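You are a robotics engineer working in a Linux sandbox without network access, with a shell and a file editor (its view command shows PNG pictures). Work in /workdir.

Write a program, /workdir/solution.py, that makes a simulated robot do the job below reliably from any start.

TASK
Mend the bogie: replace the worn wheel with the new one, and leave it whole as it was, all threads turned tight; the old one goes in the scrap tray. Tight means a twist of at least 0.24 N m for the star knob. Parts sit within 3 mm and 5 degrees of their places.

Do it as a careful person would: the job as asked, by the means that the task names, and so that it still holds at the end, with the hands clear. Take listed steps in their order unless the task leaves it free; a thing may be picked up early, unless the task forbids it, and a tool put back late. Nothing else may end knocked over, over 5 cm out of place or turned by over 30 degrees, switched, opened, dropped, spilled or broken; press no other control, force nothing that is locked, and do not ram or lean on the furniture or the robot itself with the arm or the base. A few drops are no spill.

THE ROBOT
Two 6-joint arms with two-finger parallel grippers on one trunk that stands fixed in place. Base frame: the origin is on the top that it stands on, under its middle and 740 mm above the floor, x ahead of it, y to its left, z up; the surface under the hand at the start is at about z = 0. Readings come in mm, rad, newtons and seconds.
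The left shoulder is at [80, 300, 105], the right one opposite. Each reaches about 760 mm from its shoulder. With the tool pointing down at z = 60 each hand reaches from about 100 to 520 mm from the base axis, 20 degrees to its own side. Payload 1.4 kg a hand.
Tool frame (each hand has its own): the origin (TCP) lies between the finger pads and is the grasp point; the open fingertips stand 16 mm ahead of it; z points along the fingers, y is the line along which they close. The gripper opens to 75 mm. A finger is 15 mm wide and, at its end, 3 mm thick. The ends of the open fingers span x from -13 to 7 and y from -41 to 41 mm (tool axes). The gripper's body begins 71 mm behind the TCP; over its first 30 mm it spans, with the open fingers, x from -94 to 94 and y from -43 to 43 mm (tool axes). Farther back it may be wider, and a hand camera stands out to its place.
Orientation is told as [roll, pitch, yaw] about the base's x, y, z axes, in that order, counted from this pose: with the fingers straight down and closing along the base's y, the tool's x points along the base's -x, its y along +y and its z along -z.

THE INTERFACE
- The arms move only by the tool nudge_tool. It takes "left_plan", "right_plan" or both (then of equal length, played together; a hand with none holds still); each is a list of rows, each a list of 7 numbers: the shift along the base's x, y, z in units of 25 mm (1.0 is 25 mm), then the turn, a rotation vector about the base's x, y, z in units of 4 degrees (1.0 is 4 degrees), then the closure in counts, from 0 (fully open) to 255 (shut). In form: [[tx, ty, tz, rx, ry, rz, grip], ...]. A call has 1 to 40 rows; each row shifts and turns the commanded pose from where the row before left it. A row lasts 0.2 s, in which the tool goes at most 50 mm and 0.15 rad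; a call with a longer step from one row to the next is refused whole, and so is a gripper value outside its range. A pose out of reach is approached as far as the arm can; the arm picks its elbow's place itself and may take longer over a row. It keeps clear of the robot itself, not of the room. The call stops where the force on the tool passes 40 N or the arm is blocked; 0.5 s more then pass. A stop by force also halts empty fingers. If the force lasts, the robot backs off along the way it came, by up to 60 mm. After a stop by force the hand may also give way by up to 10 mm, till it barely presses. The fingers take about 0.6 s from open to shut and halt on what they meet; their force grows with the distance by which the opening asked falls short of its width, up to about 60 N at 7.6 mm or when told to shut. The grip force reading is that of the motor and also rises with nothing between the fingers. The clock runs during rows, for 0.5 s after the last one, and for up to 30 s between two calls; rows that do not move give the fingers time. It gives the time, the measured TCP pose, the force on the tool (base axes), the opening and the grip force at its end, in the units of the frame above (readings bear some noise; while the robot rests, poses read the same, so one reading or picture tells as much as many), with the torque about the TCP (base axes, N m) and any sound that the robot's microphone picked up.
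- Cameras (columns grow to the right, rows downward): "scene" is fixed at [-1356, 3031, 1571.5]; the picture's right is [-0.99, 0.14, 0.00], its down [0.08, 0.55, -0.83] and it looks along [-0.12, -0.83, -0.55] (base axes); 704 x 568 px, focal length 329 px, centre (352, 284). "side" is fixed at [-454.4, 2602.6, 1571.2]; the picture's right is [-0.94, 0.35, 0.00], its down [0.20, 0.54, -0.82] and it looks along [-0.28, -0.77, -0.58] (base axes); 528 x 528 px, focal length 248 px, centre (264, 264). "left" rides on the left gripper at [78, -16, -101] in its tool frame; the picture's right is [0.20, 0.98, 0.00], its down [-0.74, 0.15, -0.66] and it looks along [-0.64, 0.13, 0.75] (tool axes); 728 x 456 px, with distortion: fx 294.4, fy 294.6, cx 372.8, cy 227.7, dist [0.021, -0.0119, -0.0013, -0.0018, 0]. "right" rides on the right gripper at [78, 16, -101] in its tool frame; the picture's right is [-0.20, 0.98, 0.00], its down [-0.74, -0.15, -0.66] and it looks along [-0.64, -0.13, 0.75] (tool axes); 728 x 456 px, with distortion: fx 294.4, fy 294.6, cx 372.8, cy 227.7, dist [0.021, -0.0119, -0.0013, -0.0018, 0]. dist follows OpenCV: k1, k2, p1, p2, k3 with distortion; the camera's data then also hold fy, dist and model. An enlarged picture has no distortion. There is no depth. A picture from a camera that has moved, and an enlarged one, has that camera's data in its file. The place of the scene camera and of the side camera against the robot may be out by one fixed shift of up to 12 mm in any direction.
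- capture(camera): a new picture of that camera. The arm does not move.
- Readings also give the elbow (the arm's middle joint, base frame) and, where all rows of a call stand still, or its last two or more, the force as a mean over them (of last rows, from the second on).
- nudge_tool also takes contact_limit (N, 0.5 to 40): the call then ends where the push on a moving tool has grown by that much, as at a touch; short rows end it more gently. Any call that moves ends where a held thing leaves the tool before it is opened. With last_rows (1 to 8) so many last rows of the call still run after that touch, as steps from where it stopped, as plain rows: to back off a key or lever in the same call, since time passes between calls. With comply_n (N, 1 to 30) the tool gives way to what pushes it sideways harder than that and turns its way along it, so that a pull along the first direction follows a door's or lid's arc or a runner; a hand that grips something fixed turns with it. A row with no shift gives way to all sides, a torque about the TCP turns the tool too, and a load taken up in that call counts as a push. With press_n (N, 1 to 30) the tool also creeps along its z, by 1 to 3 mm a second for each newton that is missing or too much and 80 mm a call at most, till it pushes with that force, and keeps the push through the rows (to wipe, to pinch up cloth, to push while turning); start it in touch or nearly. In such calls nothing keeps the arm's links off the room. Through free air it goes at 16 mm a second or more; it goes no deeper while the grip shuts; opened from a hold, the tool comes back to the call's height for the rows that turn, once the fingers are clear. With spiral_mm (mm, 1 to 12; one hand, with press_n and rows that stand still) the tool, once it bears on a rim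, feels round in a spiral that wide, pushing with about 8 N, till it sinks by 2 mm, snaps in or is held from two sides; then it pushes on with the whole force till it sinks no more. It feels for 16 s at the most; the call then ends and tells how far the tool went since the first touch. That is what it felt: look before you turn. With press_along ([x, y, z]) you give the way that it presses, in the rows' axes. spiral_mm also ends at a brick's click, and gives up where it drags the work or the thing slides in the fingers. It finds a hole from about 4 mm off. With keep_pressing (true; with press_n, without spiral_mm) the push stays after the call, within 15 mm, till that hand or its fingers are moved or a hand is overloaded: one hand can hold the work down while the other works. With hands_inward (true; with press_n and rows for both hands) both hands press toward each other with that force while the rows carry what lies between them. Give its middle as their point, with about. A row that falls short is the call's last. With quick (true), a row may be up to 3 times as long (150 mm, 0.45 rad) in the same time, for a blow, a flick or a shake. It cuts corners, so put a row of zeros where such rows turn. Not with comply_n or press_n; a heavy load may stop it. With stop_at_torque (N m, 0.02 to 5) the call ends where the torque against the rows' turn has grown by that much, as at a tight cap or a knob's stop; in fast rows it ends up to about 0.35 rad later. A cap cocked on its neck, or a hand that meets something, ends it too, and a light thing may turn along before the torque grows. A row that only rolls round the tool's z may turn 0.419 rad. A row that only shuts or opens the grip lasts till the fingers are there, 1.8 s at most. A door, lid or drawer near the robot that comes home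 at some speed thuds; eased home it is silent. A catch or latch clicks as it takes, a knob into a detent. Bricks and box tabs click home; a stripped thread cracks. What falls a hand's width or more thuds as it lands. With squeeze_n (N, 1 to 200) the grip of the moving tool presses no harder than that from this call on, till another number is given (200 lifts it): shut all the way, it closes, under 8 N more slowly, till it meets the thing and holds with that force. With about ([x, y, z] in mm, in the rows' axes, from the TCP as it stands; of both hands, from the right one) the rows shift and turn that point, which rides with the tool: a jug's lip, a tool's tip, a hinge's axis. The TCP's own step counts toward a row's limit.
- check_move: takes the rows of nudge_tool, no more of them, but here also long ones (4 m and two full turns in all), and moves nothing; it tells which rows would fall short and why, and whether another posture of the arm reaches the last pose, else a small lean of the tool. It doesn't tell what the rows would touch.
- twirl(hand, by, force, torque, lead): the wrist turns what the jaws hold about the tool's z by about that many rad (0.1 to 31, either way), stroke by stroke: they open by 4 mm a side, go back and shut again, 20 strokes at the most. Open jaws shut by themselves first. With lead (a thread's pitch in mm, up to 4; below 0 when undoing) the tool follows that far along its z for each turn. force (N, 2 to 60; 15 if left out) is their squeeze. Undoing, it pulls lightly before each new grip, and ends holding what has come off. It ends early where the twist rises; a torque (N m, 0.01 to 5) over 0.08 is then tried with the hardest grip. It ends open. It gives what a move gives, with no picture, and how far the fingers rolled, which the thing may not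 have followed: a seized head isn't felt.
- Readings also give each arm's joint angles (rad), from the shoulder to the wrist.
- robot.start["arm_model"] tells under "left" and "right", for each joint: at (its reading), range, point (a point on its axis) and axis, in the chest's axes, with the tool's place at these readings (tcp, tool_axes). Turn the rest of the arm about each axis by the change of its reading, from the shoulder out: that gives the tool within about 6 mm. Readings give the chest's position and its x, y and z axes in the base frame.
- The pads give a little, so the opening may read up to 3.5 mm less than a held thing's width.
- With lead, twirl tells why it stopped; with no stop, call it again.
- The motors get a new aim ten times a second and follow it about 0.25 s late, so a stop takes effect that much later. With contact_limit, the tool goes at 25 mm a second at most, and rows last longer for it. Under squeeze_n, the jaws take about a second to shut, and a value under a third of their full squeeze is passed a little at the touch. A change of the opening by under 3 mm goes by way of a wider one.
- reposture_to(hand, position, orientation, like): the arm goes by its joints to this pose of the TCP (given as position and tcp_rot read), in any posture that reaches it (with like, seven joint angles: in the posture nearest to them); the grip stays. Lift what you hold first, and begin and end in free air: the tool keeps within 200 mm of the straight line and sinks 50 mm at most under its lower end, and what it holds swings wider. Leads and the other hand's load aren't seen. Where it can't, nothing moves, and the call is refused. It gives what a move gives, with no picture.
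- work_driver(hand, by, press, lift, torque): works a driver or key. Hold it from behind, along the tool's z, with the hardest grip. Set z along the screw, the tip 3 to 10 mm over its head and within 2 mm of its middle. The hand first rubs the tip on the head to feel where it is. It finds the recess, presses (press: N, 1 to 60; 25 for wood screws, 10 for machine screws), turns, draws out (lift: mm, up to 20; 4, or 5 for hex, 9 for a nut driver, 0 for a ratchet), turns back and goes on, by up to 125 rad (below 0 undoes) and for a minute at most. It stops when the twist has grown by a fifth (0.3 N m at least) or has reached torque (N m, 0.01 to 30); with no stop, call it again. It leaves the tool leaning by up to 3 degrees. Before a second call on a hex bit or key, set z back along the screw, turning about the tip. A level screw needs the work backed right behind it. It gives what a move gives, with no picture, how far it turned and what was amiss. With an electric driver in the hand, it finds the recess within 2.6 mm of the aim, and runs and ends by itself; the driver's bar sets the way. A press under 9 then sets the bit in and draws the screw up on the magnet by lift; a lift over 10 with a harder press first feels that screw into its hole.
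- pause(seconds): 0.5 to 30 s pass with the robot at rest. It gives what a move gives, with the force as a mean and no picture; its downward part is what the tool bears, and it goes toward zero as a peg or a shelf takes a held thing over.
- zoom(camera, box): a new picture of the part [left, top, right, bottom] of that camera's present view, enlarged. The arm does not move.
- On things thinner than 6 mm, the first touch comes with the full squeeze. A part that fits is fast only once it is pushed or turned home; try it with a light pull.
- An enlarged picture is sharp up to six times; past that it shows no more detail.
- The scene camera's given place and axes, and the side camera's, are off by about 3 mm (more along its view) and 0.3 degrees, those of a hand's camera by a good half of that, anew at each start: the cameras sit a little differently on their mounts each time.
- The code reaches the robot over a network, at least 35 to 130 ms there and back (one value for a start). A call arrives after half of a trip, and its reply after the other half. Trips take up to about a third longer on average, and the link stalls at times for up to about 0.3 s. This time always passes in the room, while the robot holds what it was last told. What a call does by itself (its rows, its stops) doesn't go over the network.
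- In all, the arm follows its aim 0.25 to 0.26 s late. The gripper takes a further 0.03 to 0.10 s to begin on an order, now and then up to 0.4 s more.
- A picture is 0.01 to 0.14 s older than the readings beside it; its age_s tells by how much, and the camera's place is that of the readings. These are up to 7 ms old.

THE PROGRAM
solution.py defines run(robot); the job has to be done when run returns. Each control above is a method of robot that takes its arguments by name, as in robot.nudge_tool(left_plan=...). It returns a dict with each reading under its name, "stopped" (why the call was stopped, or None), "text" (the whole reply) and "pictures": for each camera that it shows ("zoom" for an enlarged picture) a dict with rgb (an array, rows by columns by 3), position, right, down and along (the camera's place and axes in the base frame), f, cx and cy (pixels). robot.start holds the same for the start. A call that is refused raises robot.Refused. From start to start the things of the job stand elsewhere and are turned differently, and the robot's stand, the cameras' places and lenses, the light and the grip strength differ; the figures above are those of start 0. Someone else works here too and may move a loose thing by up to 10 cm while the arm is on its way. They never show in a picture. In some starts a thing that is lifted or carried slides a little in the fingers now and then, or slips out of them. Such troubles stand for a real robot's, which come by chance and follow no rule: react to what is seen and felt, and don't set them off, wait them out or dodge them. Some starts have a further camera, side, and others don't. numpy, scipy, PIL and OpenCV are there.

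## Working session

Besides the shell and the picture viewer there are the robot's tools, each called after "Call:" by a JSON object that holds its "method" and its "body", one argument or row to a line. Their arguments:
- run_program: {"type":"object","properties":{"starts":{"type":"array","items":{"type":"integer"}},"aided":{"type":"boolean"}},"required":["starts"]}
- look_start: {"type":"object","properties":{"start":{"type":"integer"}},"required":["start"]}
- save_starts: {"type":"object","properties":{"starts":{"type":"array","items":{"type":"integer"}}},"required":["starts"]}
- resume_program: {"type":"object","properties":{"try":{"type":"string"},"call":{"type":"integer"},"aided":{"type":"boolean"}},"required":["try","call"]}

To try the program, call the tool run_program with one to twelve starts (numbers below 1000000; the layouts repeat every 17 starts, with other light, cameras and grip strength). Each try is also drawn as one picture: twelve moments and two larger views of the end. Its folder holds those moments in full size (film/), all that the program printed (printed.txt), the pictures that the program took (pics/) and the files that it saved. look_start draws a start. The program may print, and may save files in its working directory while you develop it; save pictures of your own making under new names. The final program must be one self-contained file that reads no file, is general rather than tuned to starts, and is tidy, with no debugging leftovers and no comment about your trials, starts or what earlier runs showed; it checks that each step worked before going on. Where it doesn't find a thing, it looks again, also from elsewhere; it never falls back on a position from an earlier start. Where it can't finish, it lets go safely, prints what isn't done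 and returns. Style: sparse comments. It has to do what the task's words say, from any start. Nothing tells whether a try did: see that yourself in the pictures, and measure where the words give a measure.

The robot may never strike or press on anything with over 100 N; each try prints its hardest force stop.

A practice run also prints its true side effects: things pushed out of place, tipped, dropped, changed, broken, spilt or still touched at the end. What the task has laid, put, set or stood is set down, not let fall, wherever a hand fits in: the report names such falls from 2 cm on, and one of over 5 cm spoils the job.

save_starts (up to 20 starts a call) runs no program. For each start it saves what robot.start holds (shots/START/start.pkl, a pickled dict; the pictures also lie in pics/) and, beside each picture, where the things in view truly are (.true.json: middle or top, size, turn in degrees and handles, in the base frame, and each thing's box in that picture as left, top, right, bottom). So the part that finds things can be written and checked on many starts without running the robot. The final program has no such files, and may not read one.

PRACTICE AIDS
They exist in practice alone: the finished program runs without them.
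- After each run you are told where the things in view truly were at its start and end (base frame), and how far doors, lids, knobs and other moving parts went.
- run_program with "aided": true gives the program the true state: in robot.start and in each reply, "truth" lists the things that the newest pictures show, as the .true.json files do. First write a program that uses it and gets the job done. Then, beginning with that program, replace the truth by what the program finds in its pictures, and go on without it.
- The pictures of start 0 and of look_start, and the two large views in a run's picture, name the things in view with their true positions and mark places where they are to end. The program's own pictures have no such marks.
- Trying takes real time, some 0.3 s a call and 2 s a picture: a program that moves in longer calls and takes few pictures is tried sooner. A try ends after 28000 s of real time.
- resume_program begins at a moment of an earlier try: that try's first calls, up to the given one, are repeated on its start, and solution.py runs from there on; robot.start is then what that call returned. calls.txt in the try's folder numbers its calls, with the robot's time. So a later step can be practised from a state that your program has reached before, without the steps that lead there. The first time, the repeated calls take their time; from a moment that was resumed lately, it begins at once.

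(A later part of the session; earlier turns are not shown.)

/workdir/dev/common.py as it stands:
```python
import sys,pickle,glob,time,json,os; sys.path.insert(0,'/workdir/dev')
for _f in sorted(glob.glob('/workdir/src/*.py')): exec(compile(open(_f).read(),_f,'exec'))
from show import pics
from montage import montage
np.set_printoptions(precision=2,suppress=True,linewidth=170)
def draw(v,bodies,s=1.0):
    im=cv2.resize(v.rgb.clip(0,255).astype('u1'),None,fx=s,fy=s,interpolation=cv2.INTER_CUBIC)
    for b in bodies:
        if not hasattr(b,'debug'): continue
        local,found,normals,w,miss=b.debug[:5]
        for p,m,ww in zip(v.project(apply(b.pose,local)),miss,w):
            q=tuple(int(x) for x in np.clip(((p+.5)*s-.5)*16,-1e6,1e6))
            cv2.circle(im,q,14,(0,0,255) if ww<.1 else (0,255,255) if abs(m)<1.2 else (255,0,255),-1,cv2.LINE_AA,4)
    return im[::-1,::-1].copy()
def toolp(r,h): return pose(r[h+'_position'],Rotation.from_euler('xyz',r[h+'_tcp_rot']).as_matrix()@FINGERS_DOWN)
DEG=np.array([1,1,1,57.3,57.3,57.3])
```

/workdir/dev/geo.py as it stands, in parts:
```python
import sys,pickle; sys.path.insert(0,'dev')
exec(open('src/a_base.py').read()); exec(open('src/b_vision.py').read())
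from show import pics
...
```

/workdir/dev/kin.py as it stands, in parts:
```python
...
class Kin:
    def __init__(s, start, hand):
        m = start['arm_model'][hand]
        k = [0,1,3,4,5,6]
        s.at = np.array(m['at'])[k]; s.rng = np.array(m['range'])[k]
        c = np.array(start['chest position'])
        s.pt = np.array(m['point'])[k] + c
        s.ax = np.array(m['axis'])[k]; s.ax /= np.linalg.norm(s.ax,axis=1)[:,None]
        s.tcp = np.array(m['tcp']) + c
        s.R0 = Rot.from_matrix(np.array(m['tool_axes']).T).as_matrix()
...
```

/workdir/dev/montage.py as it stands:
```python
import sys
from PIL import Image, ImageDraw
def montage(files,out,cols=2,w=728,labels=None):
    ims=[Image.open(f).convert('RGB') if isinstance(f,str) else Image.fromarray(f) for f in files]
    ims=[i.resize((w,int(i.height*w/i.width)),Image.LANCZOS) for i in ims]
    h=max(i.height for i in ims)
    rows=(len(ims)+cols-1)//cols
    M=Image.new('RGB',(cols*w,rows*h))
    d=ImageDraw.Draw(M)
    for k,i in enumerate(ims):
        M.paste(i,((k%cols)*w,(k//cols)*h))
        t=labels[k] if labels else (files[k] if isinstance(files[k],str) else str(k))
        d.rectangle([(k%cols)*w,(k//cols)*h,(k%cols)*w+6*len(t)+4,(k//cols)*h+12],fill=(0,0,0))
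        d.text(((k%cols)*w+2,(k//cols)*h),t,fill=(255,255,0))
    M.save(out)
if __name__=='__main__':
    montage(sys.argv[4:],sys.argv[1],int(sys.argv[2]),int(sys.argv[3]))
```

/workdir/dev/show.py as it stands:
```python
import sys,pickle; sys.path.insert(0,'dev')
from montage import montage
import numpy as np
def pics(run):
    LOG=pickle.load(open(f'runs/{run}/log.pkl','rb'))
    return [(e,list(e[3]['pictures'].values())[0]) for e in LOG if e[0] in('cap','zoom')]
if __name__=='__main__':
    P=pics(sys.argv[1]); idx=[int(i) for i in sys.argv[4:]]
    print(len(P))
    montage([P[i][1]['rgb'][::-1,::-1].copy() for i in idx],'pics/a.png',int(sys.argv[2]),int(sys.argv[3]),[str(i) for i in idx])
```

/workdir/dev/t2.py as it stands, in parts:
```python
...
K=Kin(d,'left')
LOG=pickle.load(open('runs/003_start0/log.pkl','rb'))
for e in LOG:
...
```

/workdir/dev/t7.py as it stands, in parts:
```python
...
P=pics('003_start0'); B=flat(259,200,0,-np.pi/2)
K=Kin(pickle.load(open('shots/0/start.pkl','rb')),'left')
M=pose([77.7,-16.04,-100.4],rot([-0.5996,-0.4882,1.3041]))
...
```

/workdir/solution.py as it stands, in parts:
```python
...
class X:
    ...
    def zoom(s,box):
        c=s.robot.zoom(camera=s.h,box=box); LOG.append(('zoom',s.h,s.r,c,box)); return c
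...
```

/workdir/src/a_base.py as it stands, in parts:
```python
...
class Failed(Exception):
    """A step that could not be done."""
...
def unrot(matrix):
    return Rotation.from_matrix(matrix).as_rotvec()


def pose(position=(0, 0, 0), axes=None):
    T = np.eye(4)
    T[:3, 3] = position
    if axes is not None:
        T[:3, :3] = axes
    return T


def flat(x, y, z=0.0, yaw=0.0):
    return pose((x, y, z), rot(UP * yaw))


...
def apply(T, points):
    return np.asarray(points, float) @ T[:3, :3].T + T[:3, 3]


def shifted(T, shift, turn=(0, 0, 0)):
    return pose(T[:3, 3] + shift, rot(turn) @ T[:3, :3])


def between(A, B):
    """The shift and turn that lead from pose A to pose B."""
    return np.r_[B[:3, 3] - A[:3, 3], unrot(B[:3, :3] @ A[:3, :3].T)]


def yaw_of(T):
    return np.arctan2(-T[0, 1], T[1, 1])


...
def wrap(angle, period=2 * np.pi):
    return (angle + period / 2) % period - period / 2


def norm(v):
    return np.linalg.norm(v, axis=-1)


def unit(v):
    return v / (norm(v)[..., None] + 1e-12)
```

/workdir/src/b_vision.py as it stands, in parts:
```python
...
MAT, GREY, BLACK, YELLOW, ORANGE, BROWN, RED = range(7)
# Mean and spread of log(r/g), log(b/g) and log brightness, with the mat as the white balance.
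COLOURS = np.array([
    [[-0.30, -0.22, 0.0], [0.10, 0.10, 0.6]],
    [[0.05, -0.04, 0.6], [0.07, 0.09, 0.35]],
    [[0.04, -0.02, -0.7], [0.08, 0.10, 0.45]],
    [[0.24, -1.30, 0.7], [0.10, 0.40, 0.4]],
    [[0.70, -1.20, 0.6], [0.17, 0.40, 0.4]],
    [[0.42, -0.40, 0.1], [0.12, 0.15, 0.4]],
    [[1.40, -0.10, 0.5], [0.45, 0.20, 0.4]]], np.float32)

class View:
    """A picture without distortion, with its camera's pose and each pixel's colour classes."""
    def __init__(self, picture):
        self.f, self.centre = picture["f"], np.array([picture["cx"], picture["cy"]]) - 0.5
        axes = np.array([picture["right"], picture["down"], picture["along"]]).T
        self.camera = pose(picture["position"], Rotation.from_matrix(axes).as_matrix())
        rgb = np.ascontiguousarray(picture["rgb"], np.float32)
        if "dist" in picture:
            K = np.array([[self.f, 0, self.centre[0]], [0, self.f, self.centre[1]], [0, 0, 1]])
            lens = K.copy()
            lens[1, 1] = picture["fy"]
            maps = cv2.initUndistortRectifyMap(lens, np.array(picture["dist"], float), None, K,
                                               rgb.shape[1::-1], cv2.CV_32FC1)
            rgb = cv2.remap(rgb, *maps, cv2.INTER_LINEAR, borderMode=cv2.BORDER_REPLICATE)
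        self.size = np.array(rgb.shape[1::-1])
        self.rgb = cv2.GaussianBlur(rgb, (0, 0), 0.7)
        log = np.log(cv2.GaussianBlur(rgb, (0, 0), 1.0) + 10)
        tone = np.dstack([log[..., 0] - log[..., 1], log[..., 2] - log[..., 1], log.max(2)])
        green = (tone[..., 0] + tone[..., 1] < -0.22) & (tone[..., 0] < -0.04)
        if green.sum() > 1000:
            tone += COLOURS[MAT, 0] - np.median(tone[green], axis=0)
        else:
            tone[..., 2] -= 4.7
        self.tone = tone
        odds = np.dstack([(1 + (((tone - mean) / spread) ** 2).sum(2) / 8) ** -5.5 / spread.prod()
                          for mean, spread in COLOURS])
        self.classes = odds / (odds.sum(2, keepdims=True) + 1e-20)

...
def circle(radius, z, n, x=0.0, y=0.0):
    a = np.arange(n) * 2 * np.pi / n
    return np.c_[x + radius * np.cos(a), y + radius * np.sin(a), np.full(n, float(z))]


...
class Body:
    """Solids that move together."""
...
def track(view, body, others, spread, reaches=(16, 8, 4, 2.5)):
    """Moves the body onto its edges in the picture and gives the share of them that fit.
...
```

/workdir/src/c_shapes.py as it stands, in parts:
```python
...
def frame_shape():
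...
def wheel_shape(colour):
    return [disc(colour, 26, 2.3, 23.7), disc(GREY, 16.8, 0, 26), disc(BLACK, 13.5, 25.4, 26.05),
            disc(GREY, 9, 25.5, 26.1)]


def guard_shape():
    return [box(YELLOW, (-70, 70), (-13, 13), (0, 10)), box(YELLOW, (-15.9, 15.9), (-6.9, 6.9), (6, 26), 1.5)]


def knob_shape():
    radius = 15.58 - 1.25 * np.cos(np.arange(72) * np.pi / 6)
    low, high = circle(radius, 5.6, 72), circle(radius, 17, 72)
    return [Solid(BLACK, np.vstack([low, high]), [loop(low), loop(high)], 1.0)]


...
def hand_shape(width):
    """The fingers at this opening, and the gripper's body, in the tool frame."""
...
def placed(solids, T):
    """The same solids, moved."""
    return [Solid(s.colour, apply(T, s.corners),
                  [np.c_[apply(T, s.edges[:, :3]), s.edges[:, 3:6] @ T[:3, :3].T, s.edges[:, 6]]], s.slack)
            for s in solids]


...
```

View /workdir/pics/a.png

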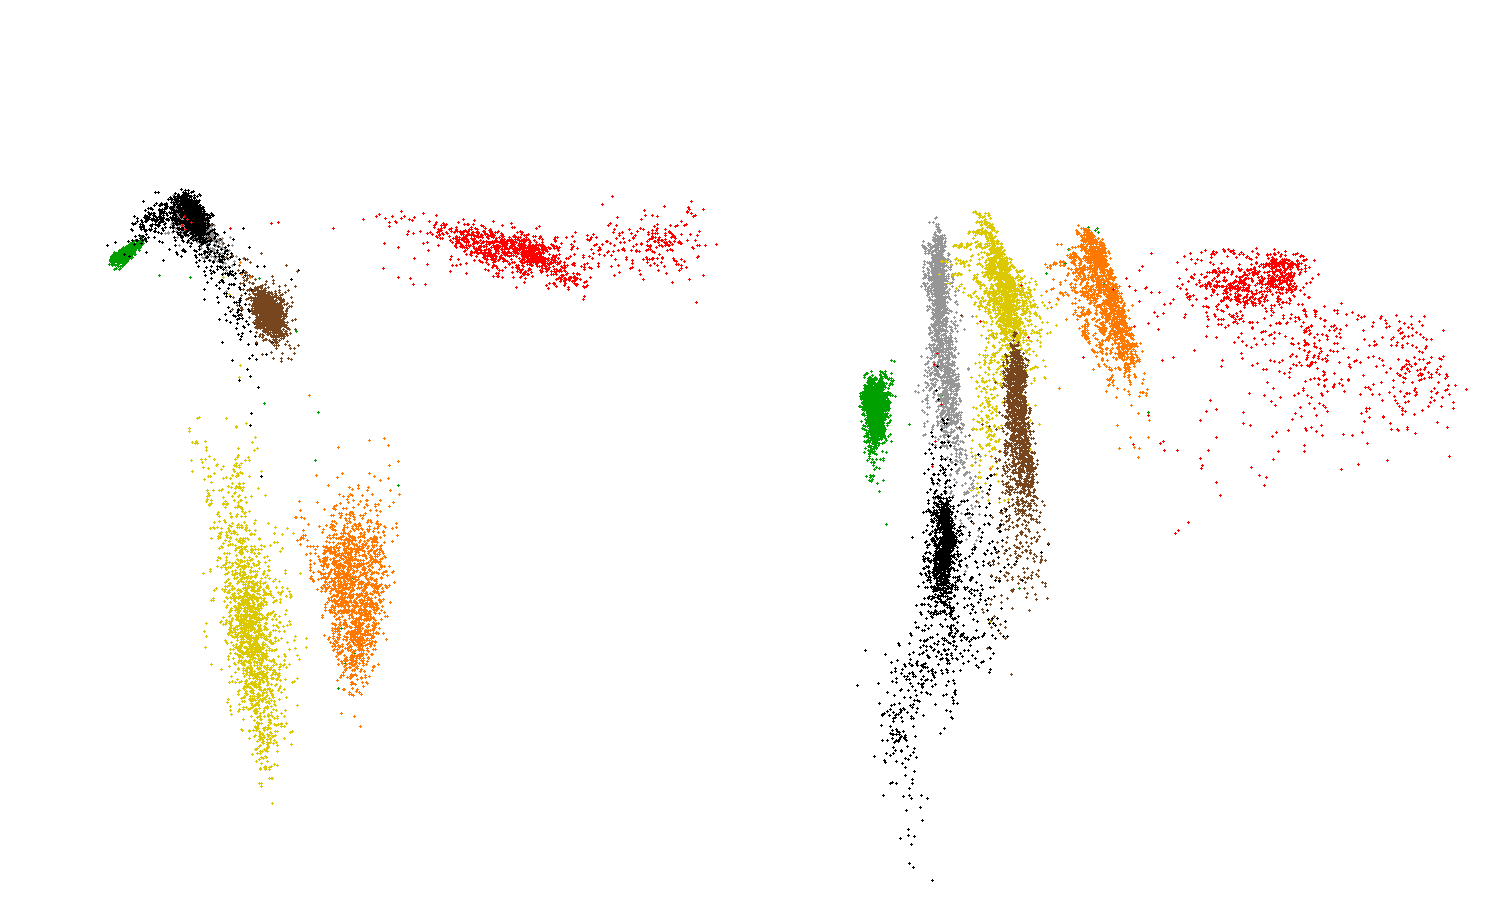

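```bash
cd /workdir && python3 - <<'EOF'
import re
s=open('src/b_vision.py').read()
a=s.index('COLOURS = np.array(['); b=s.index('np.float32)',a)
s=s[:a]+'''COLOURS = np.array([
    [[-0.29, -0.21, -0.15], [0.06, 0.06, 0.45]],
    [[-0.02, -0.09, 0.35], [0.06, 0.08, 0.35]],
    [[-0.02, -0.10, -0.95], [0.08, 0.11, 0.42]],
    [[0.20, -1.45, 0.45], [0.08, 0.38, 0.40]],
    [[0.60, -1.40, 0.50], [0.11, 0.33, 0.40]],
    [[0.27, -0.44, -0.20], [0.06, 0.09, 0.40]],
    [[1.25, -0.20, 0.40], [0.33, 0.12, 0.40]]], '''+s[b:]
s=s.replace("tone += COLOURS[MAT, 0] - np.median","tone += np.float32([-0.3, -0.22, 0]) - np.median")
open('src/b_vision.py','w').write(s)
EOF
cat > dev/t10.py <<'EOF'
from common import *
for run in ['003_start0','008_start2','008_start5','009_start12']:
  for i,(e,p) in enumerate(pics(run)[:26]):
    log=np.log(cv2.GaussianBlur(p['rgb'].astype('f4'),(0,0),1)+10)
    tone = np.dstack([log[..., 0] - log[..., 1], log[..., 2] - log[..., 1], log.max(2)])
    green = (tone[..., 0] + tone[..., 1] < -0.22) & (tone[..., 0] < -0.04)
    print(run,i,e[0],p['rgb'].shape,round(green.mean(),2),np.median(tone[green],0),np.percentile(tone[green][:,2],90).round(2), np.median(tone[400:440,300:400].reshape(-1,3),0) if e[0]=='cap' else '')
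EOF
OMP_NUM_THREADS=1 python3 dev/t10.py
```

```text
003_start0 0 cap (456, 728, 3) 0.43 [-0.2  -0.2   4.92] 5.02 [ 0.07 -0.09  3.9 ]
003_start0 1 zoom (453, 728, 3) 0.54 [-0.2  -0.22  4.74] 4.86 
003_start0 2 cap (456, 728, 3) 0.43 [-0.2  -0.2   4.82] 4.91 [ 0.06 -0.08  3.79]
003_start0 3 zoom (453, 728, 3) 0.49 [-0.2  -0.22  4.78] 4.89 
003_start0 4 cap (456, 728, 3) 0.43 [-0.2  -0.2   4.82] 4.92 [ 0.06 -0.07  3.78]
003_start0 5 zoom (453, 728, 3) 0.48 [-0.2  -0.22  4.8 ] 4.89 
003_start0 6 cap (456, 728, 3) 0.44 [-0.2  -0.2   4.84] 4.93 [ 0.06 -0.07  3.81]
003_start0 7 zoom (453, 728, 3) 0.48 [-0.2  -0.21  4.82] 4.9 
003_start0 8 cap (456, 728, 3) 0.45 [-0.2  -0.2   4.85] 4.94 [ 0.07 -0.08  3.81]
003_start0 9 zoom (453, 728, 3) 0.51 [-0.2  -0.22  4.73] 4.81 
003_start0 10 cap (456, 728, 3) 0.42 [-0.21 -0.23  4.77] 4.87 [ 0.06 -0.09  3.95]
003_start0 11 zoom (453, 728, 3) 0.46 [-0.19 -0.21  4.71] 4.87 
003_start0 12 zoom (453, 728, 3) 0.37 [-0.21 -0.23  4.68] 4.76 
003_start0 13 cap (456, 728, 3) 0.49 [-0.21 -0.23  4.77] 4.89 [ 0.06 -0.09  3.9 ]
003_start0 14 zoom (453, 728, 3) 0.47 [-0.18 -0.19  4.83] 4.99 
003_start0 15 zoom (453, 728, 3) 0.3 [-0.21 -0.23  4.66] 4.76 
003_start0 16 cap (456, 728, 3) 0.34 [-0.21 -0.22  4.76] 4.89 [ 0.07 -0.1   3.97]
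003_start0 17 zoom (453, 728, 3) 0.47 [-0.2  -0.22  4.73] 4.9 
003_start0 18 zoom (453, 728, 3) 0.44 [-0.21 -0.23  4.65] 4.74 
003_start0 19 cap (456, 728, 3) 0.23 [-0.21 -0.23  4.75] 4.84 [ 0.01 -0.13  3.4 ]
003_start0 20 zoom (453, 728, 3) 0.18 [-0.21 -0.22  4.85] 4.91 
003_start0 21 zoom (453, 728, 3) 0.16 [-0.21 -0.22  4.83] 4.88 
003_start0 22 cap (456, 728, 3) 0.16 [-0.17 -0.23  4.67] 4.82 [-0.04 -0.16  3.15]
003_start0 23 zoom (453, 728, 3) 0.03 [-0.17 -0.23  4.75] 4.83 
003_start0 24 zoom (453, 728, 3) 0.07 [-0.11 -0.22  3.21] 4.78 
003_start0 25 cap (456, 728, 3) 0.39 [-0.18 -0.2   4.8 ] 4.97 [ 0.06 -0.12  3.83]
008_start2 0 cap (456, 728, 3) 0.23 [-0.2  -0.16  4.81] 4.9 [ 0.04 -0.12  3.43]
008_start2 1 cap (456, 728, 3) 0.25 [-0.19 -0.15  4.81] 4.89 [ 0.04 -0.12  3.35]
008_start2 2 cap (456, 728, 3) 0.38 [-0.21 -0.17  4.79] 4.91 [ 0.03 -0.1   3.32]
008_start2 3 cap (456, 728, 3) 0.29 [-0.23 -0.18  4.59] 4.65 [ 0.01 -0.07  3.37]
008_start2 4 cap (456, 728, 3) 0.53 [-0.21 -0.17  4.72] 4.8 [ 0.04 -0.05  3.66]
008_start2 5 cap (456, 728, 3) 0.54 [-0.2  -0.15  4.78] 4.88 [ 0.04 -0.06  3.49]
008_start2 6 cap (456, 728, 3) 0.46 [-0.2  -0.16  4.79] 4.88 [ 0.06 -0.08  3.56]
008_start2 7 cap (456, 728, 3) 0.4 [-0.19 -0.15  4.77] 4.88 [ 0.06 -0.09  3.61]
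008_start5 0 cap (456, 728, 3) 0.33 [-0.17 -0.29  4.87] 5.05 [ 0.09 -0.16  3.57]
008_start5 1 cap (456, 728, 3) 0.34 [-0.19 -0.31  4.73] 4.81 [ 0.1  -0.14  4.04]
008_start5 2 cap (456, 728, 3) 0.33 [-0.19 -0.3   4.81] 4.89 [ 0.1  -0.17  4.08]
008_start5 3 cap (456, 728, 3) 0.27 [-0.19 -0.29  4.88] 4.98 [ 0.13 -0.2   3.87]
008_start5 4 cap (456, 728, 3) 0.39 [-0.17 -0.29  4.79] 4.9 [ 0.13 -0.19  3.89]
008_start5 5 cap (456, 728, 3) 0.5 [-0.17 -0.29  4.77] 4.87 [ 0.11 -0.17  4.19]
008_start5 6 cap (456, 728, 3) 0.53 [-0.17 -0.29  4.77] 4.9 [ 0.09 -0.15  4.13]
008_start5 7 cap (456, 728, 3) 0.51 [-0.16 -0.27  4.85] 5.0 [ 0.09 -0.16  3.78]
009_start12 0 cap (456, 728, 3) 0.29 [-0.24 -0.16  4.82] 4.92 [ 0.03 -0.03  3.38]
009_start12 1 cap (456, 728, 3) 0.29 [-0.24 -0.18  4.88] 4.96 [ 0.01 -0.    4.06]
009_start12 2 cap (456, 728, 3) 0.31 [-0.25 -0.18  4.66] 4.73 [ 0.01 -0.02  3.48]
009_start12 3 cap (456, 728, 3) 0.26 [-0.24 -0.17  4.93] 5.02 [ 0.02 -0.03  3.83]
009_start12 4 cap (456, 728, 3) 0.38 [-0.23 -0.16  4.99] 5.07 [ 0.01 -0.02  4.03]
009_start12 5 cap (456, 728, 3) 0.5 [-0.23 -0.16  4.86] 4.94 [ 0.01 -0.01  3.97]
009_start12 6 cap (456, 728, 3) 0.56 [-0.23 -0.16  4.81] 4.92 [ 0.01 -0.01  4.11]
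009_start12 7 cap (456, 728, 3) 0.52 [-0.22 -0.15  4.93] 5.04 [ 0.02 -0.02  3.78]
```

```bash
cd /workdir && python3 - <<'EOF'
s=open('src/b_vision.py').read()
old=s[s.index("        green = (tone"):s.index("        odds = np.dstack")]
s=s.replace(old,'''        green = (tone[..., 0] + tone[..., 1] < -0.25) & (tone[..., 0] < -0.06) & (tone[..., 2] > 4.2)
        mat = np.median(tone[green], axis=0) if green.sum() > 3000 else np.float32([-0.2, -0.21, 4.8])
        tone += np.float32([-0.3, -0.22, 0]) - mat
''')
open('src/b_vision.py','w').write(s)
import pickle,numpy as np
np.set_printoptions(precision=3,suppress=True,linewidth=170)
st=pickle.load(open('shots/0/start.pkl','rb'))
print([k for k in st]); 
for k,v in st['arm_model']['left'].items(): print(k,np.array(v))
print(st['text'])
L=pickle.load(open('runs/003_start0/log.pkl','rb'))
print(L[0][-1]['text']); print([k for k in L[0][-1]]); print(L[0][-1].get('truth'))
EOF
```

```text
['stopped', 'text', 'clock', 'left_position', 'left_tcp_rot', 'left_ft_force', 'left_ft_torque', 'left_width', 'left_gripper_force', 'left_joint angles', 'left_elbow', 'right_position', 'right_tcp_rot', 'right_ft_force', 'right_ft_torque', 'right_width', 'right_gripper_force', 'right_joint angles', 'right_elbow', 'chest position', 'chest axes', 'pictures', 'arm_model']
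at [0.011 0.439 0.    1.336 1.374 1.558 0.019]
range [[-2.583  3.019]
 [-1.536  2.059]
 [ 0.     0.   ]
 [ 0.035  3.054]
 [-1.536  1.536]
 [ 0.035  3.107]
 [-2.059  2.059]]
point [[ 60.  300.  -40.9]
 [ 80.  299.8   0. ]
 [ 80.  299.8   0. ]
 [192.2 298.5 239. ]
 [444.3 295.7 247.9]
 [483.2 295.3 173.6]
 [443.4 295.2 138.6]]
axis [[ 0.     0.    -1.   ]
 [ 0.011  1.     0.   ]
 [ 0.     0.     0.   ]
 [ 0.011  1.     0.   ]
 [ 0.011  1.     0.   ]
 [ 1.    -0.011 -0.008]
 [ 0.008  0.013  1.   ]]
slides [False False False False False False False]
tcp [398.3 293.2   8. ]
tool_axes [[-1.    -0.008  0.008]
 [-0.008  1.    -0.013]
 [-0.008 -0.013 -1.   ]]
clock: 0.0
left_position: [398.4, 293.2, 113.1]
left_tcp_rot: [-0.014, 0.009, 0.009]
left_ft_force: [-0.3, -0.4, -0.6]
left_ft_torque: [-0.01, -0.02, -0.01]
left_width: 75.0
left_gripper_force: 0.0
left_joint angles: [0.01, 0.44, 0.0, 1.337, 1.374, 1.557, 0.019]
left_elbow: [192.0, 298.0, 344.1]
right_position: [398.9, -293.5, 121.7]
right_tcp_rot: [0.014, 0.015, -0.005]
right_ft_force: [0.1, -0.8, 0.2]
right_ft_torque: [0.01, 0.0, -0.01]
right_width: 75.0
right_gripper_force: 0.1
right_joint angles: [0.01, 0.452, 0.0, 1.286, 1.421, 1.557, 0.016]
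right_elbow: [195.0, -299.1, 343.0]
chest position: [0.0, 0.2, 105.0]
chest axes: [[1.0, 0.0, 0.0], [0.0, 1.0, 0.0], [0.0, 0.0, 1.0]]
clock: 1.8
left_position: [306.7, 292.0, 150.4]
left_tcp_rot: [-0.012, -0.014, 0.0]
left_ft_force: [3.0, 0.8, 2.9]
left_ft_torque: [-0.02, -0.02, -0.07]
left_width: 75.0
left_gripper_force: 0.0
left_joint angles: [0.021, 0.061, 0.0, 1.66, 1.407, 1.559, 0.021]
left_elbow: [96.1, 299.0, 369.0]
right_position: [399.0, -293.2, 121.7]
right_tcp_rot: [0.014, 0.015, -0.005]
right_ft_force: [0.4, -0.3, -0.1]
right_ft_torque: [-0.02, 0.01, 0.01]
right_width: 75.0
right_gripper_force: 0.0
right_joint angles: [0.01, 0.452, 0.0, 1.286, 1.421, 1.557, 0.016]
right_elbow: [195.0, -299.1, 343.0]
left joints allow a turn about the tool's z of: [2.094, -2.094]
chest position: [0.0, 0.2, 105.0]
chest axes: [[1.0, 0.0, 0.0], [0.0, 1.0, 0.0], [0.0, 0.0, 1.0]]
['stopped', 'text', 'clock', 'left_position', 'left_tcp_rot', 'left_ft_force', 'left_ft_torque', 'left_width', 'left_gripper_force', 'left_joint angles', 'left_elbow', 'right_position', 'right_tcp_rot', 'right_ft_force', 'right_ft_torque', 'right_width', 'right_gripper_force', 'right_joint angles', 'right_elbow', "left joints allow a turn about the tool's z of", 'chest position', 'chest axes', 'truth', 'pictures']
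[{'name': 'scrap tray', 'top': [259.0, 480.0, 4.0], 'size': [124.0, 124.0], 'yaw': -90.0}, {'name': 'scrap tray', 'centre': [259.0, 480.0, 18.0], 'size': [130.0, 130.0, 35.0], 'yaw': -90.0, 'tilt': 0, 'foot_top_z': [0.0, 35.0]}, {'name': 'leaflet', 'centre': [536.0, 202.0, 133.0], 'size': [420.0, 193.0, 265.0], 'yaw': -93.0, 'tilt': 0, 'foot_top_z': [0.0, 265.0]}]
```

```bash
cd /workdir && cat > src/d_arm.py <<'EOF'

# ---------------------------------------------------------------- the arms

JOINTS = [0, 1, 3, 4, 5, 6]
# How far friction lets each joint trail its aim, in rad.
LAG = np.array([7, 13, 15, 15, 13, 15]) / 1000
CAMERA_MOUNTS = {"left": pose((77.7, -16.0, -100.4), rot((-0.5996, -0.4882, 1.3041))),
                 "right": pose((77.7, 16.0, -100.4), rot((-0.5151, -0.6325, 1.6901)))}
WIDE_OPEN = 75.0


class Arm:
    """One arm. It takes and gives true poses: its readings, corrected by what its camera has seen."""

    def __init__(self, robot, side):
        self.robot, self.side = robot, side
        model = {key: np.array(value) for key, value in robot.start["arm_model"][side].items()}
        chest = pose(robot.start["chest position"], np.array(robot.start["chest axes"]).T)
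        self.rest, self.limits = model["at"][JOINTS], model["range"][JOINTS].T
        self.points = apply(chest, model["point"][JOINTS])
        self.axes = unit(model["axis"][JOINTS] @ chest[:3, :3].T)
        self.home = chest @ pose(model["tcp"], rot(unrot(model["tool_axes"].T)))
        self.mount, self.error = CAMERA_MOUNTS[side], np.zeros(6)
        self.opening = WIDE_OPEN
        self.note(robot.start)
        self.aim = self.q.copy()

    def forward(self, q):
        """The tool's pose as it would be read at these joint angles, and its Jacobian."""
        T, axes, points = np.eye(4), np.zeros((6, 3)), np.zeros((6, 3))
        for i, R in enumerate(rot(self.axes * (q - self.rest)[:, None])):
            axes[i], points[i] = T[:3, :3] @ self.axes[i], apply(T, self.points[i])
            T = T @ pose(self.points[i] - R @ self.points[i], R)
        T = T @ self.home
        return T, np.vstack([np.cross(axes, T[:3, 3] - points).T, axes.T])

    def solve(self, reading, q, margin=0.045):
        """Joint angles for a pose of the readings, and how far they fall short of it."""
        weights = np.array([1, 1, 1, 200, 200, 200])
        for _ in range(30):
            T, J = self.forward(q)
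            miss, J = between(T, reading) * weights, J * weights[:, None]
            if norm(miss) < 0.05:
                break
            step = np.linalg.solve(J.T @ J + 25 * np.eye(6), J.T @ miss)
            q = np.clip(q + step * min(1, 0.5 / np.abs(step).max()), self.limits[0] + margin, self.limits[1] - margin)
        return q, norm(miss)

    def bearing(self, point):
        x, y = np.asarray(point)[:2] - self.points[0, :2]
        return np.arctan2(y, x)

    def errors_at(self, point):
        """The shift and turn from reading to truth. They keep their direction against the arm as it swings."""
        return self.error.reshape(2, 3) @ rot(UP * self.bearing(point)).T

    @property
    def tool(self):
        return shifted(self.reading, *self.errors_at(self.reading[:3, 3]))

    def correct(self, tool):
        self.error = (between(self.reading, tool).reshape(2, 3) @ rot(UP * self.bearing(tool[:3, 3]))).ravel()

    def posture(self, target):
        """Joint angles that reach a true pose, or None."""
        bearing = self.bearing(target[:3, 3])
        seed = self.rest.copy()
        seed[[0, 5]] = self.axes[0, 2] * bearing, np.clip(wrap(yaw_of(target) - bearing), -1.9, 1.9)
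        q, miss = self.solve(shifted(target, *-self.errors_at(target[:3, 3])), seed)
        return q if miss < 1 else None

    def note(self, reply):
        def read(name):
            return np.array(reply[f"{self.side}_{name}"], float)

        self.reading = pose(read("position"), Rotation.from_euler("xyz", read("tcp_rot")).as_matrix() @ FINGERS_DOWN)
        self.q = self.solve(self.reading, read("joint angles")[JOINTS], -0.2)[0]
        self.width, self.force, self.text = float(read("width")), read("ft_force"), reply["text"]

    def send(self, aims, **options):
        """Plays joint aims as rows. Tells whether all of them ran."""
        rows, last = [], self.forward(self.aim)[0]
        closure = round(255 * (1 - self.opening / WIDE_OPEN))
        for q in aims:
            T = self.forward(q)[0]
            step, last = between(last, T), T
            parts = int(max(norm(step[:3]) / 48, norm(step[3:]) / 0.145)) + 1
            rows += [np.r_[step[:3] / 25 / parts, np.degrees(step[3:]) / 4 / parts].tolist() + [closure]] * parts
        self.aim = aims[-1].copy()
        for first in range(0, len(rows), 40):
            reply = self.robot.nudge_tool(**{f"{self.side}_plan": rows[first:first + 40]}, **options)
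            self.note(reply)
            if reply["stopped"] or "out of reach" in self.text or "would meet" in self.text:
                self.aim = self.q.copy()
                return False
        return True

    def follow(self, path, **options):
        """Goes through joint angles, with each joint's aim ahead by what its friction takes."""
        lead, aims, last = np.zeros(6), [], self.q
        for q in path:
            lead = np.clip(lead + (q - last) * 8, -LAG, LAG)
            aims.append(q + lead)
            last = q
        before = self.q
        if not self.send(aims, **options):
            return False
        moved = np.abs(self.q - before) > 0.004
        self.aim += 0.3 * moved * (self.q - path[-1])
        self.aim = np.clip(self.aim, self.q - 2 * LAG, self.q + 2 * LAG)
        return True

    def move(self, target, stride=35.0, **options):
        """Goes straight to a pose, by stride mm a row at most, and eases in."""
        goal = self.posture(target)
        if goal is None:
            raise Failed("a place is out of reach")
        way = self.forward(goal)[0][:3, 3] - self.reading[:3, 3]
        count = int(max(norm(way) / stride, np.abs(goal - self.q).max() / 0.13)) + 1
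        shares = np.r_[np.arange(1, count), count - 0.25, count] / count
        path = []
        for share in shares:
            q = self.q + share * (goal - self.q)
            path.append(self.solve(pose(self.reading[:3, 3] + share * way, self.forward(q)[0][:3, :3]), q)[0])
        return self.follow(path, **options)

    def trim(self, target, point):
        """Brings a point of the tool over its place at the target with the wrist alone, which sticks least."""
        tool = self.tool
        J = self.forward(self.q)[1][:, 3:]
        J[:3] += np.cross(J[3:].T, tool[:3, :3] @ point).T
        miss = np.r_[(apply(target, point) - apply(tool, point))[:2], between(tool, target)[5]]
        self.follow([self.q + np.r_[0, 0, 0, np.linalg.solve(J[[0, 1, 5]], miss)]])

    def settle(self, target, sideways=1.5, height=4.0, point=(0, 0, 0)):
        """Works off what friction has left of the way. Tells whether the point is within the tolerances."""
        for attempt in range(8):
            miss, turn = apply(target, point) - apply(self.tool, point), between(self.tool, target)[3:]
            if abs(miss[2]) > height or norm(miss[:2]) > 4 or norm(turn[:2]) > 0.035:
                self.move(target)
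            elif norm(miss[:2]) > sideways or abs(turn[2]) > sideways / 60:
                self.trim(target, np.array(point))
            else:
                return True
        return False

    def grip(self, opening, **options):
        self.opening = opening
        self.send([self.q] * 2, **options)

    def picture(self, box=None):
        if box is None:
            view = View(self.robot.capture(camera=self.side)["pictures"][self.side])
        else:
            view = View(self.robot.zoom(camera=self.side, box=box)["pictures"]["zoom"])
        view.camera = self.tool @ self.mount
        return view

    def hand(self):
        return Body(hand_shape(self.width), self.tool)

EOF
cat >> src/c_shapes.py <<'EOF'

def joined(bodies, origin):
    return Body([s for body in bodies for s in placed(body.solids, inv(origin) @ body.pose)], origin)

EOF
cat > dev/harness.py <<'EOF'

# ---- dev harness
import pickle, time, os, sys
np.set_printoptions(precision=2,suppress=True,linewidth=190)
DEG=np.array([1,1,1,57.3,57.3,57.3])
STD=('clock','left_','right_','chest','left joints','right joints')
class Rec:
    def __init__(s,robot): s._r=robot; s.start=robot.start; s.Refused=robot.Refused; s.log=[]; s.n=0; s.verbose=False
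    def __getattr__(s,name):
        if name.startswith('__'): raise AttributeError(name)
        def f(**kw):
            r=getattr(s._r,name)(**kw); s.n+=1
            r2=dict(r); r2['pictures']={k:{**v,'rgb':cv2.imencode('.png',v['rgb'])[1]} for k,v in r['pictures'].items()}
            s.log.append((s.n,name,kw,r2)); s.last=r
            ex=[l for l in r['text'].split('\n') if l and not l.startswith(STD)]
            if name not in('capture','zoom') and (ex or r['stopped']): print(f'  [{s.n}] {name}',r['stopped'] or '',' | '.join(ex)[:300])
            return r
        return f
    def save(s): pickle.dump(s.log,open('log.pkl','wb'))
def brief(a): return f'tool {a.tool[:3,3]} tilt {np.degrees(unrot(a.tool[:3,:3]@FINGERS_DOWN))} F {a.force} w {a.width} lag {((a.aim-a.q)*1000).round()}'
def truth(robot,*names):
    return [(t['name'],t['centre'],t['yaw'],t['tilt']) for t in robot.last.get('truth',[]) if 'centre' in t and any(n in t['name'] for n in names)]
def overlay(v,bodies,name):
    im=v.rgb.clip(0,255).astype('u1')
    for b in bodies:
        if not hasattr(b,'debug'): continue
        local,found,normals,w,miss=b.debug[:5]
        for p,m,ww in zip(found-normals*miss[:,None],miss,w):
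            q=tuple(int(x) for x in np.clip(p*16,-1e6,1e6))
            cv2.circle(im,q,12,(0,0,255) if ww<.1 else (0,255,255) if abs(m)<1.2 else (255,0,255),-1,cv2.LINE_AA,4)
    cv2.imwrite(name,im[::-1,::-1,::-1])
EOF
cat > dev/y1.py <<'EOF'
CLOSE=[130,0,610,300]
def down(x,y,z,yaw): return pose((x,y,z),rot(UP*yaw)@FINGERS_DOWN)
def run(robot):
    robot=Rec(robot)
    try: main(robot)
    finally: robot.save()
def main(robot):
    B=flat(259,200,0,-np.pi/2); a=Arm(robot,'left')
    fixed=[Body(frame_shape(),B),Body(guard_shape(),B@flat(0,0,52)),Body(wheel_shape(BROWN),B@flat(48,0,25)),Body(wheel_shape(ORANGE),B@flat(-48,0,25))]
    knobs=[Body(knob_shape(),B@flat(s*48,0,62)) for s in (1,-1)]
    def look(box=CLOSE,reaches=(16,8,4,2.5)):
        v=a.picture(box); P=pose(a.tool[:3,3]); anc=joined(fixed,P)
        sh=track(v,anc,knobs+[a.hand()],(8,8,8,.05,.05,.05),reaches)
        fix=P@inv(anc.pose); v.camera=fix@v.camera; a.correct(fix@a.tool)
        print('look',robot.n,round(sh,2),a.error*DEG)
        overlay(v,[anc],f'o{robot.n:03}.png'); return v
    a.move(down(290,250,140,0)); a.move(down(280,200,135,0)); print(brief(a))
    v=a.picture([250,130,490,280]); h=a.hand(); print('fingers',track(v,h,[],[1.6]*3+[.003]*3,(16,8,4,2.5)),between(a.tool,h.pose)*DEG); a.mount=inv(h.pose)@v.camera; overlay(v,[h],'o000.png')
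    look(None,(30,20,12,6,3)); look()
    k=knobs[0].xy
    T=down(k[0]-2,k[1],112,0); a.opening=48; a.move(T); print(brief(a)); look(); a.settle(T); print(brief(a))
    T=down(k[0]-2,k[1],84,0); a.move(T,12); print(brief(a)); a.settle(T,1,2.5); print(robot.n,brief(a)); look(); print(brief(a))
    a.grip(0); print(brief(a)); look(); print(truth(robot,'knob'))
    for i in range(4):
        r=robot.twirl(hand='left',by=-6.28,force=30,lead=-1.25); a.note(r); print(r['clock'],brief(a)); look(); print(truth(robot,'knob'))
EOF
cat > dev/mk.sh <<'EOF'
#!/bin/bash
cd /workdir; if [ -z "$1" ]; then cat src/*.py > solution.py; else cat src/*.py dev/harness.py "$@" > solution.py; fi; python3 -m py_compile solution.py && rm -rf __pycache__
EOF
chmod +x dev/mk.sh; dev/mk.sh dev/y1.py
```

```text
(no output)
```

Call:
{"method": "run_program", "body": {
  "starts": [0],
  "aided": true
}}

```text
start 0: the program ran to its end; ended at 285 s after 19 calls; force stops 0; side effects: shuttle guard is still touched; picture: runs/010_start0/film.png
truly, at the start (base frame, mm): scrap tray top [259.0, 480.0, 4.0], turned -90.0 degrees; leaflet middle [536.0, 202.0, 133.0], turned -93.0 degrees; scrap tray middle [259.0, 480.0, 18.0], turned -90.0 degrees
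truly, at the end (base frame, mm): wheel middle [259.0, 248.0, 38.0], turned -90.0 degrees; wheel middle [358.0, 46.0, 13.0], turned 29.0 degrees; wheel guard middle [259.0, 200.0, 65.0], turned -90.0 degrees; star knob middle [259.0, 248.0, 70.0], turned -89.0 degrees; star knob middle [259.0, 152.0, 73.0], turned 162.0 degrees; worn wheel middle [259.0, 152.0, 38.0], turned -90.0 degrees; scrap tray top [259.0, 480.0, 4.0], turned -90.0 degrees; leaflet middle [536.0, 202.0, 133.0], turned -93.0 degrees; scrap tray middle [259.0, 480.0, 18.0], turned -90.0 degrees
57.42 151.41 113.33] tilt [ 0.02 -0.24 -0.19] F [0.  0.4 2. ] w 47.9 lag [  5.  14.  18. -17. -14.  16.]
look 7 0.82 [ 1.23 -4.68  0.03  0.77 -2.81  2.8 ]
tool [257.04 150.99 113.23] tilt [ 0.26 -0.18 -0.54] F [0.  0.4 2. ] w 47.9 lag [  5.  14.  18. -17. -14.  16.]
tool [256.24 151.69  84.93] tilt [ 0.05 -0.05  0.2 ] F [-0.1 -0.2  1.7] w 47.9 lag [ -8.  15.  15. -17. -13.  11.]
8 tool [256.24 151.69  84.93] tilt [ 0.05 -0.05  0.2 ] F [-0.1 -0.2  1.7] w 47.9 lag [ -8.  15.  15. -17. -13.  11.]
look 9 0.8 [ 1.12 -5.68  0.09  0.83 -2.77  2.25]
tool [255.56 150.95  84.99] tilt [ 0.14 -0.06 -0.34] F [-0.1 -0.2  1.7] w 47.9 lag [ -8.  15.  15. -17. -13.  11.]
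tool [255.26 151.05  84.49] tilt [ 0.56 -0.3  -0.62] F [ 0.4  1.9 -0.3] w 32.8 lag [-6.  1. -2.  2. -8. -1.]
look 11 0.81 [ 1.06 -4.73 -0.14  0.7  -2.69  2.61]
[('star knob', [259.0, 248.0, 70.0], -90.0, 0), ('star knob', [259.0, 152.0, 70.0], -90.0, 0)]
  [12] twirl  fingers rolled: -2.531 | strokes: 6
86.0 tool [257.9  145.19  86.06] tilt [ -1.79   0.32 -17.96] F [-1.6 -2.  -0.5] w 74.5 lag [-42. -29.  38.   0.  33. 272.]
look 13 0.81 [ 1.19 -7.99 -0.17  0.51 -2.63  2.44]
[('star knob', [259.0, 248.0, 70.0], -90.0, 0), ('star knob', [259.0, 152.0, 71.0], 56.0, 0)]
  [14] twirl the arm has no room for the strokes fingers rolled: -2.094 | strokes: 5 | stopped: the arm has no room for the strokes
129.6 tool [254.49 145.68  81.53] tilt [ 0.21  1.33 92.2 ] F [ 4.  -1.9  0.8] w 32.5 lag [   73.   216.  -218.    -5.    12. -1539.]
look 15 0.7 [ 1.05 -1.25  2.17  0.97 -3.84  2.49]
[('star knob', [259.0, 248.0, 70.0], -90.0, 0), ('star knob', [259.0, 152.0, 71.0], 173.0, 0)]
  [16] twirl  fingers rolled: -5.934 | strokes: 3
196.8 tool [258.09 149.47  81.77] tilt [-1.08  1.53 76.81] F [-0.1 -1.1 -0.9] w 74.5 lag [   92.   161.  -182.     6.    25. -1251.]
look 17 0.8 [ 1.85 -2.72  1.53  0.88 -3.16  2.46]
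[('star knob', [259.0, 248.0, 70.0], -90.0, 0), ('star knob', [259.0, 152.0, 73.0], 146.0, 0)]
  [18] twirl the force on the tool changed by as much as was asked; the commanded pose is now the measured one stopped: the force on the tool changed by as much as was asked; the commanded pose is now the measured one | fingers rolled: -0.611 | strokes: 4
284.6 tool [260.29 150.41  98.23] tilt [ -2.39  -0.19 -22.24] F [-2.9  1.4  0.4] w 75.0 lag [-34. -17.  66. -39.  43. 351.]
look 19 0.79 [ 0.25 -7.   -0.29  0.89 -2.96  2.48]
[('star knob', [259.0, 248.0, 70.0], -89.0, 0), ('star knob', [259.0, 152.0, 73.0], 162.0, 0)]
```

```bash
cd /workdir && head -12 runs/010_start0/printed.txt; cat runs/010_start0/calls.txt; ls runs/010_start0; python3 dev/montage.py pics/a.png 3 620 runs/010_start0/o0{00,05,07,09,11,13,15,17,19}.png
```

```text
tool [280.6 200.5 134.6] tilt [ 0.12  0.17 -0.29] F [0.4 1.1 2.5] w 75.0 lag [  8.  10.  11. -16.   9.  19.]
fingers 0.8723404255319149 [ 1.79  1.16  0.62  0.05  0.1  -0.02]
look 4 0.88 [ 1.51 -3.98  0.11  0.52 -2.84  3.17]
look 5 0.83 [ 1.29 -4.12  0.13  0.61 -3.    3.16]
tool [257.42 151.41 113.33] tilt [ 0.02 -0.24 -0.19] F [0.  0.4 2. ] w 47.9 lag [  5.  14.  18. -17. -14.  16.]
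look 7 0.82 [ 1.23 -4.68  0.03  0.77 -2.81  2.8 ]
tool [257.04 150.99 113.23] tilt [ 0.26 -0.18 -0.54] F [0.  0.4 2. ] w 47.9 lag [  5.  14.  18. -17. -14.  16.]
tool [256.24 151.69  84.93] tilt [ 0.05 -0.05  0.2 ] F [-0.1 -0.2  1.7] w 47.9 lag [ -8.  15.  15. -17. -13.  11.]
8 tool [256.24 151.69  84.93] tilt [ 0.05 -0.05  0.2 ] F [-0.1 -0.2  1.7] w 47.9 lag [ -8.  15.  15. -17. -13.  11.]
look 9 0.8 [ 1.12 -5.68  0.09  0.83 -2.77  2.25]
tool [255.56 150.95  84.99] tilt [ 0.14 -0.06 -0.34] F [-0.1 -0.2  1.7] w 47.9 lag [ -8.  15.  15. -17. -13.  11.]
tool [255.26 151.05  84.49] tilt [ 0.56 -0.3  -0.62] F [ 0.4  1.9 -0.3] w 32.8 lag [-6.  1. -2.  2. -8. -1.]
1 1.7 s nudge_tool
2 3.0 s nudge_tool
3 3.1 s zoom
4 3.5 s capture
5 4.2 s zoom
6 5.9 s nudge_tool
7 6.0 s zoom
8 7.9 s nudge_tool
9 8.0 s zoom
10 10.0 s nudge_tool
11 10.2 s zoom
12 86.0 s twirl
13 86.1 s zoom
14 129.6 s twirl
15 129.7 s zoom
16 196.8 s twirl
17 197.0 s zoom
18 284.6 s twirl
19 284.8 s zoom
calls.txt
film
film.png
log.pkl
o000.png
o004.png
o005.png
o007.png
o009.png
o011.png
o013.png
o015.png
o017.png
o019.png
pics
printed.txt
solution.py
```

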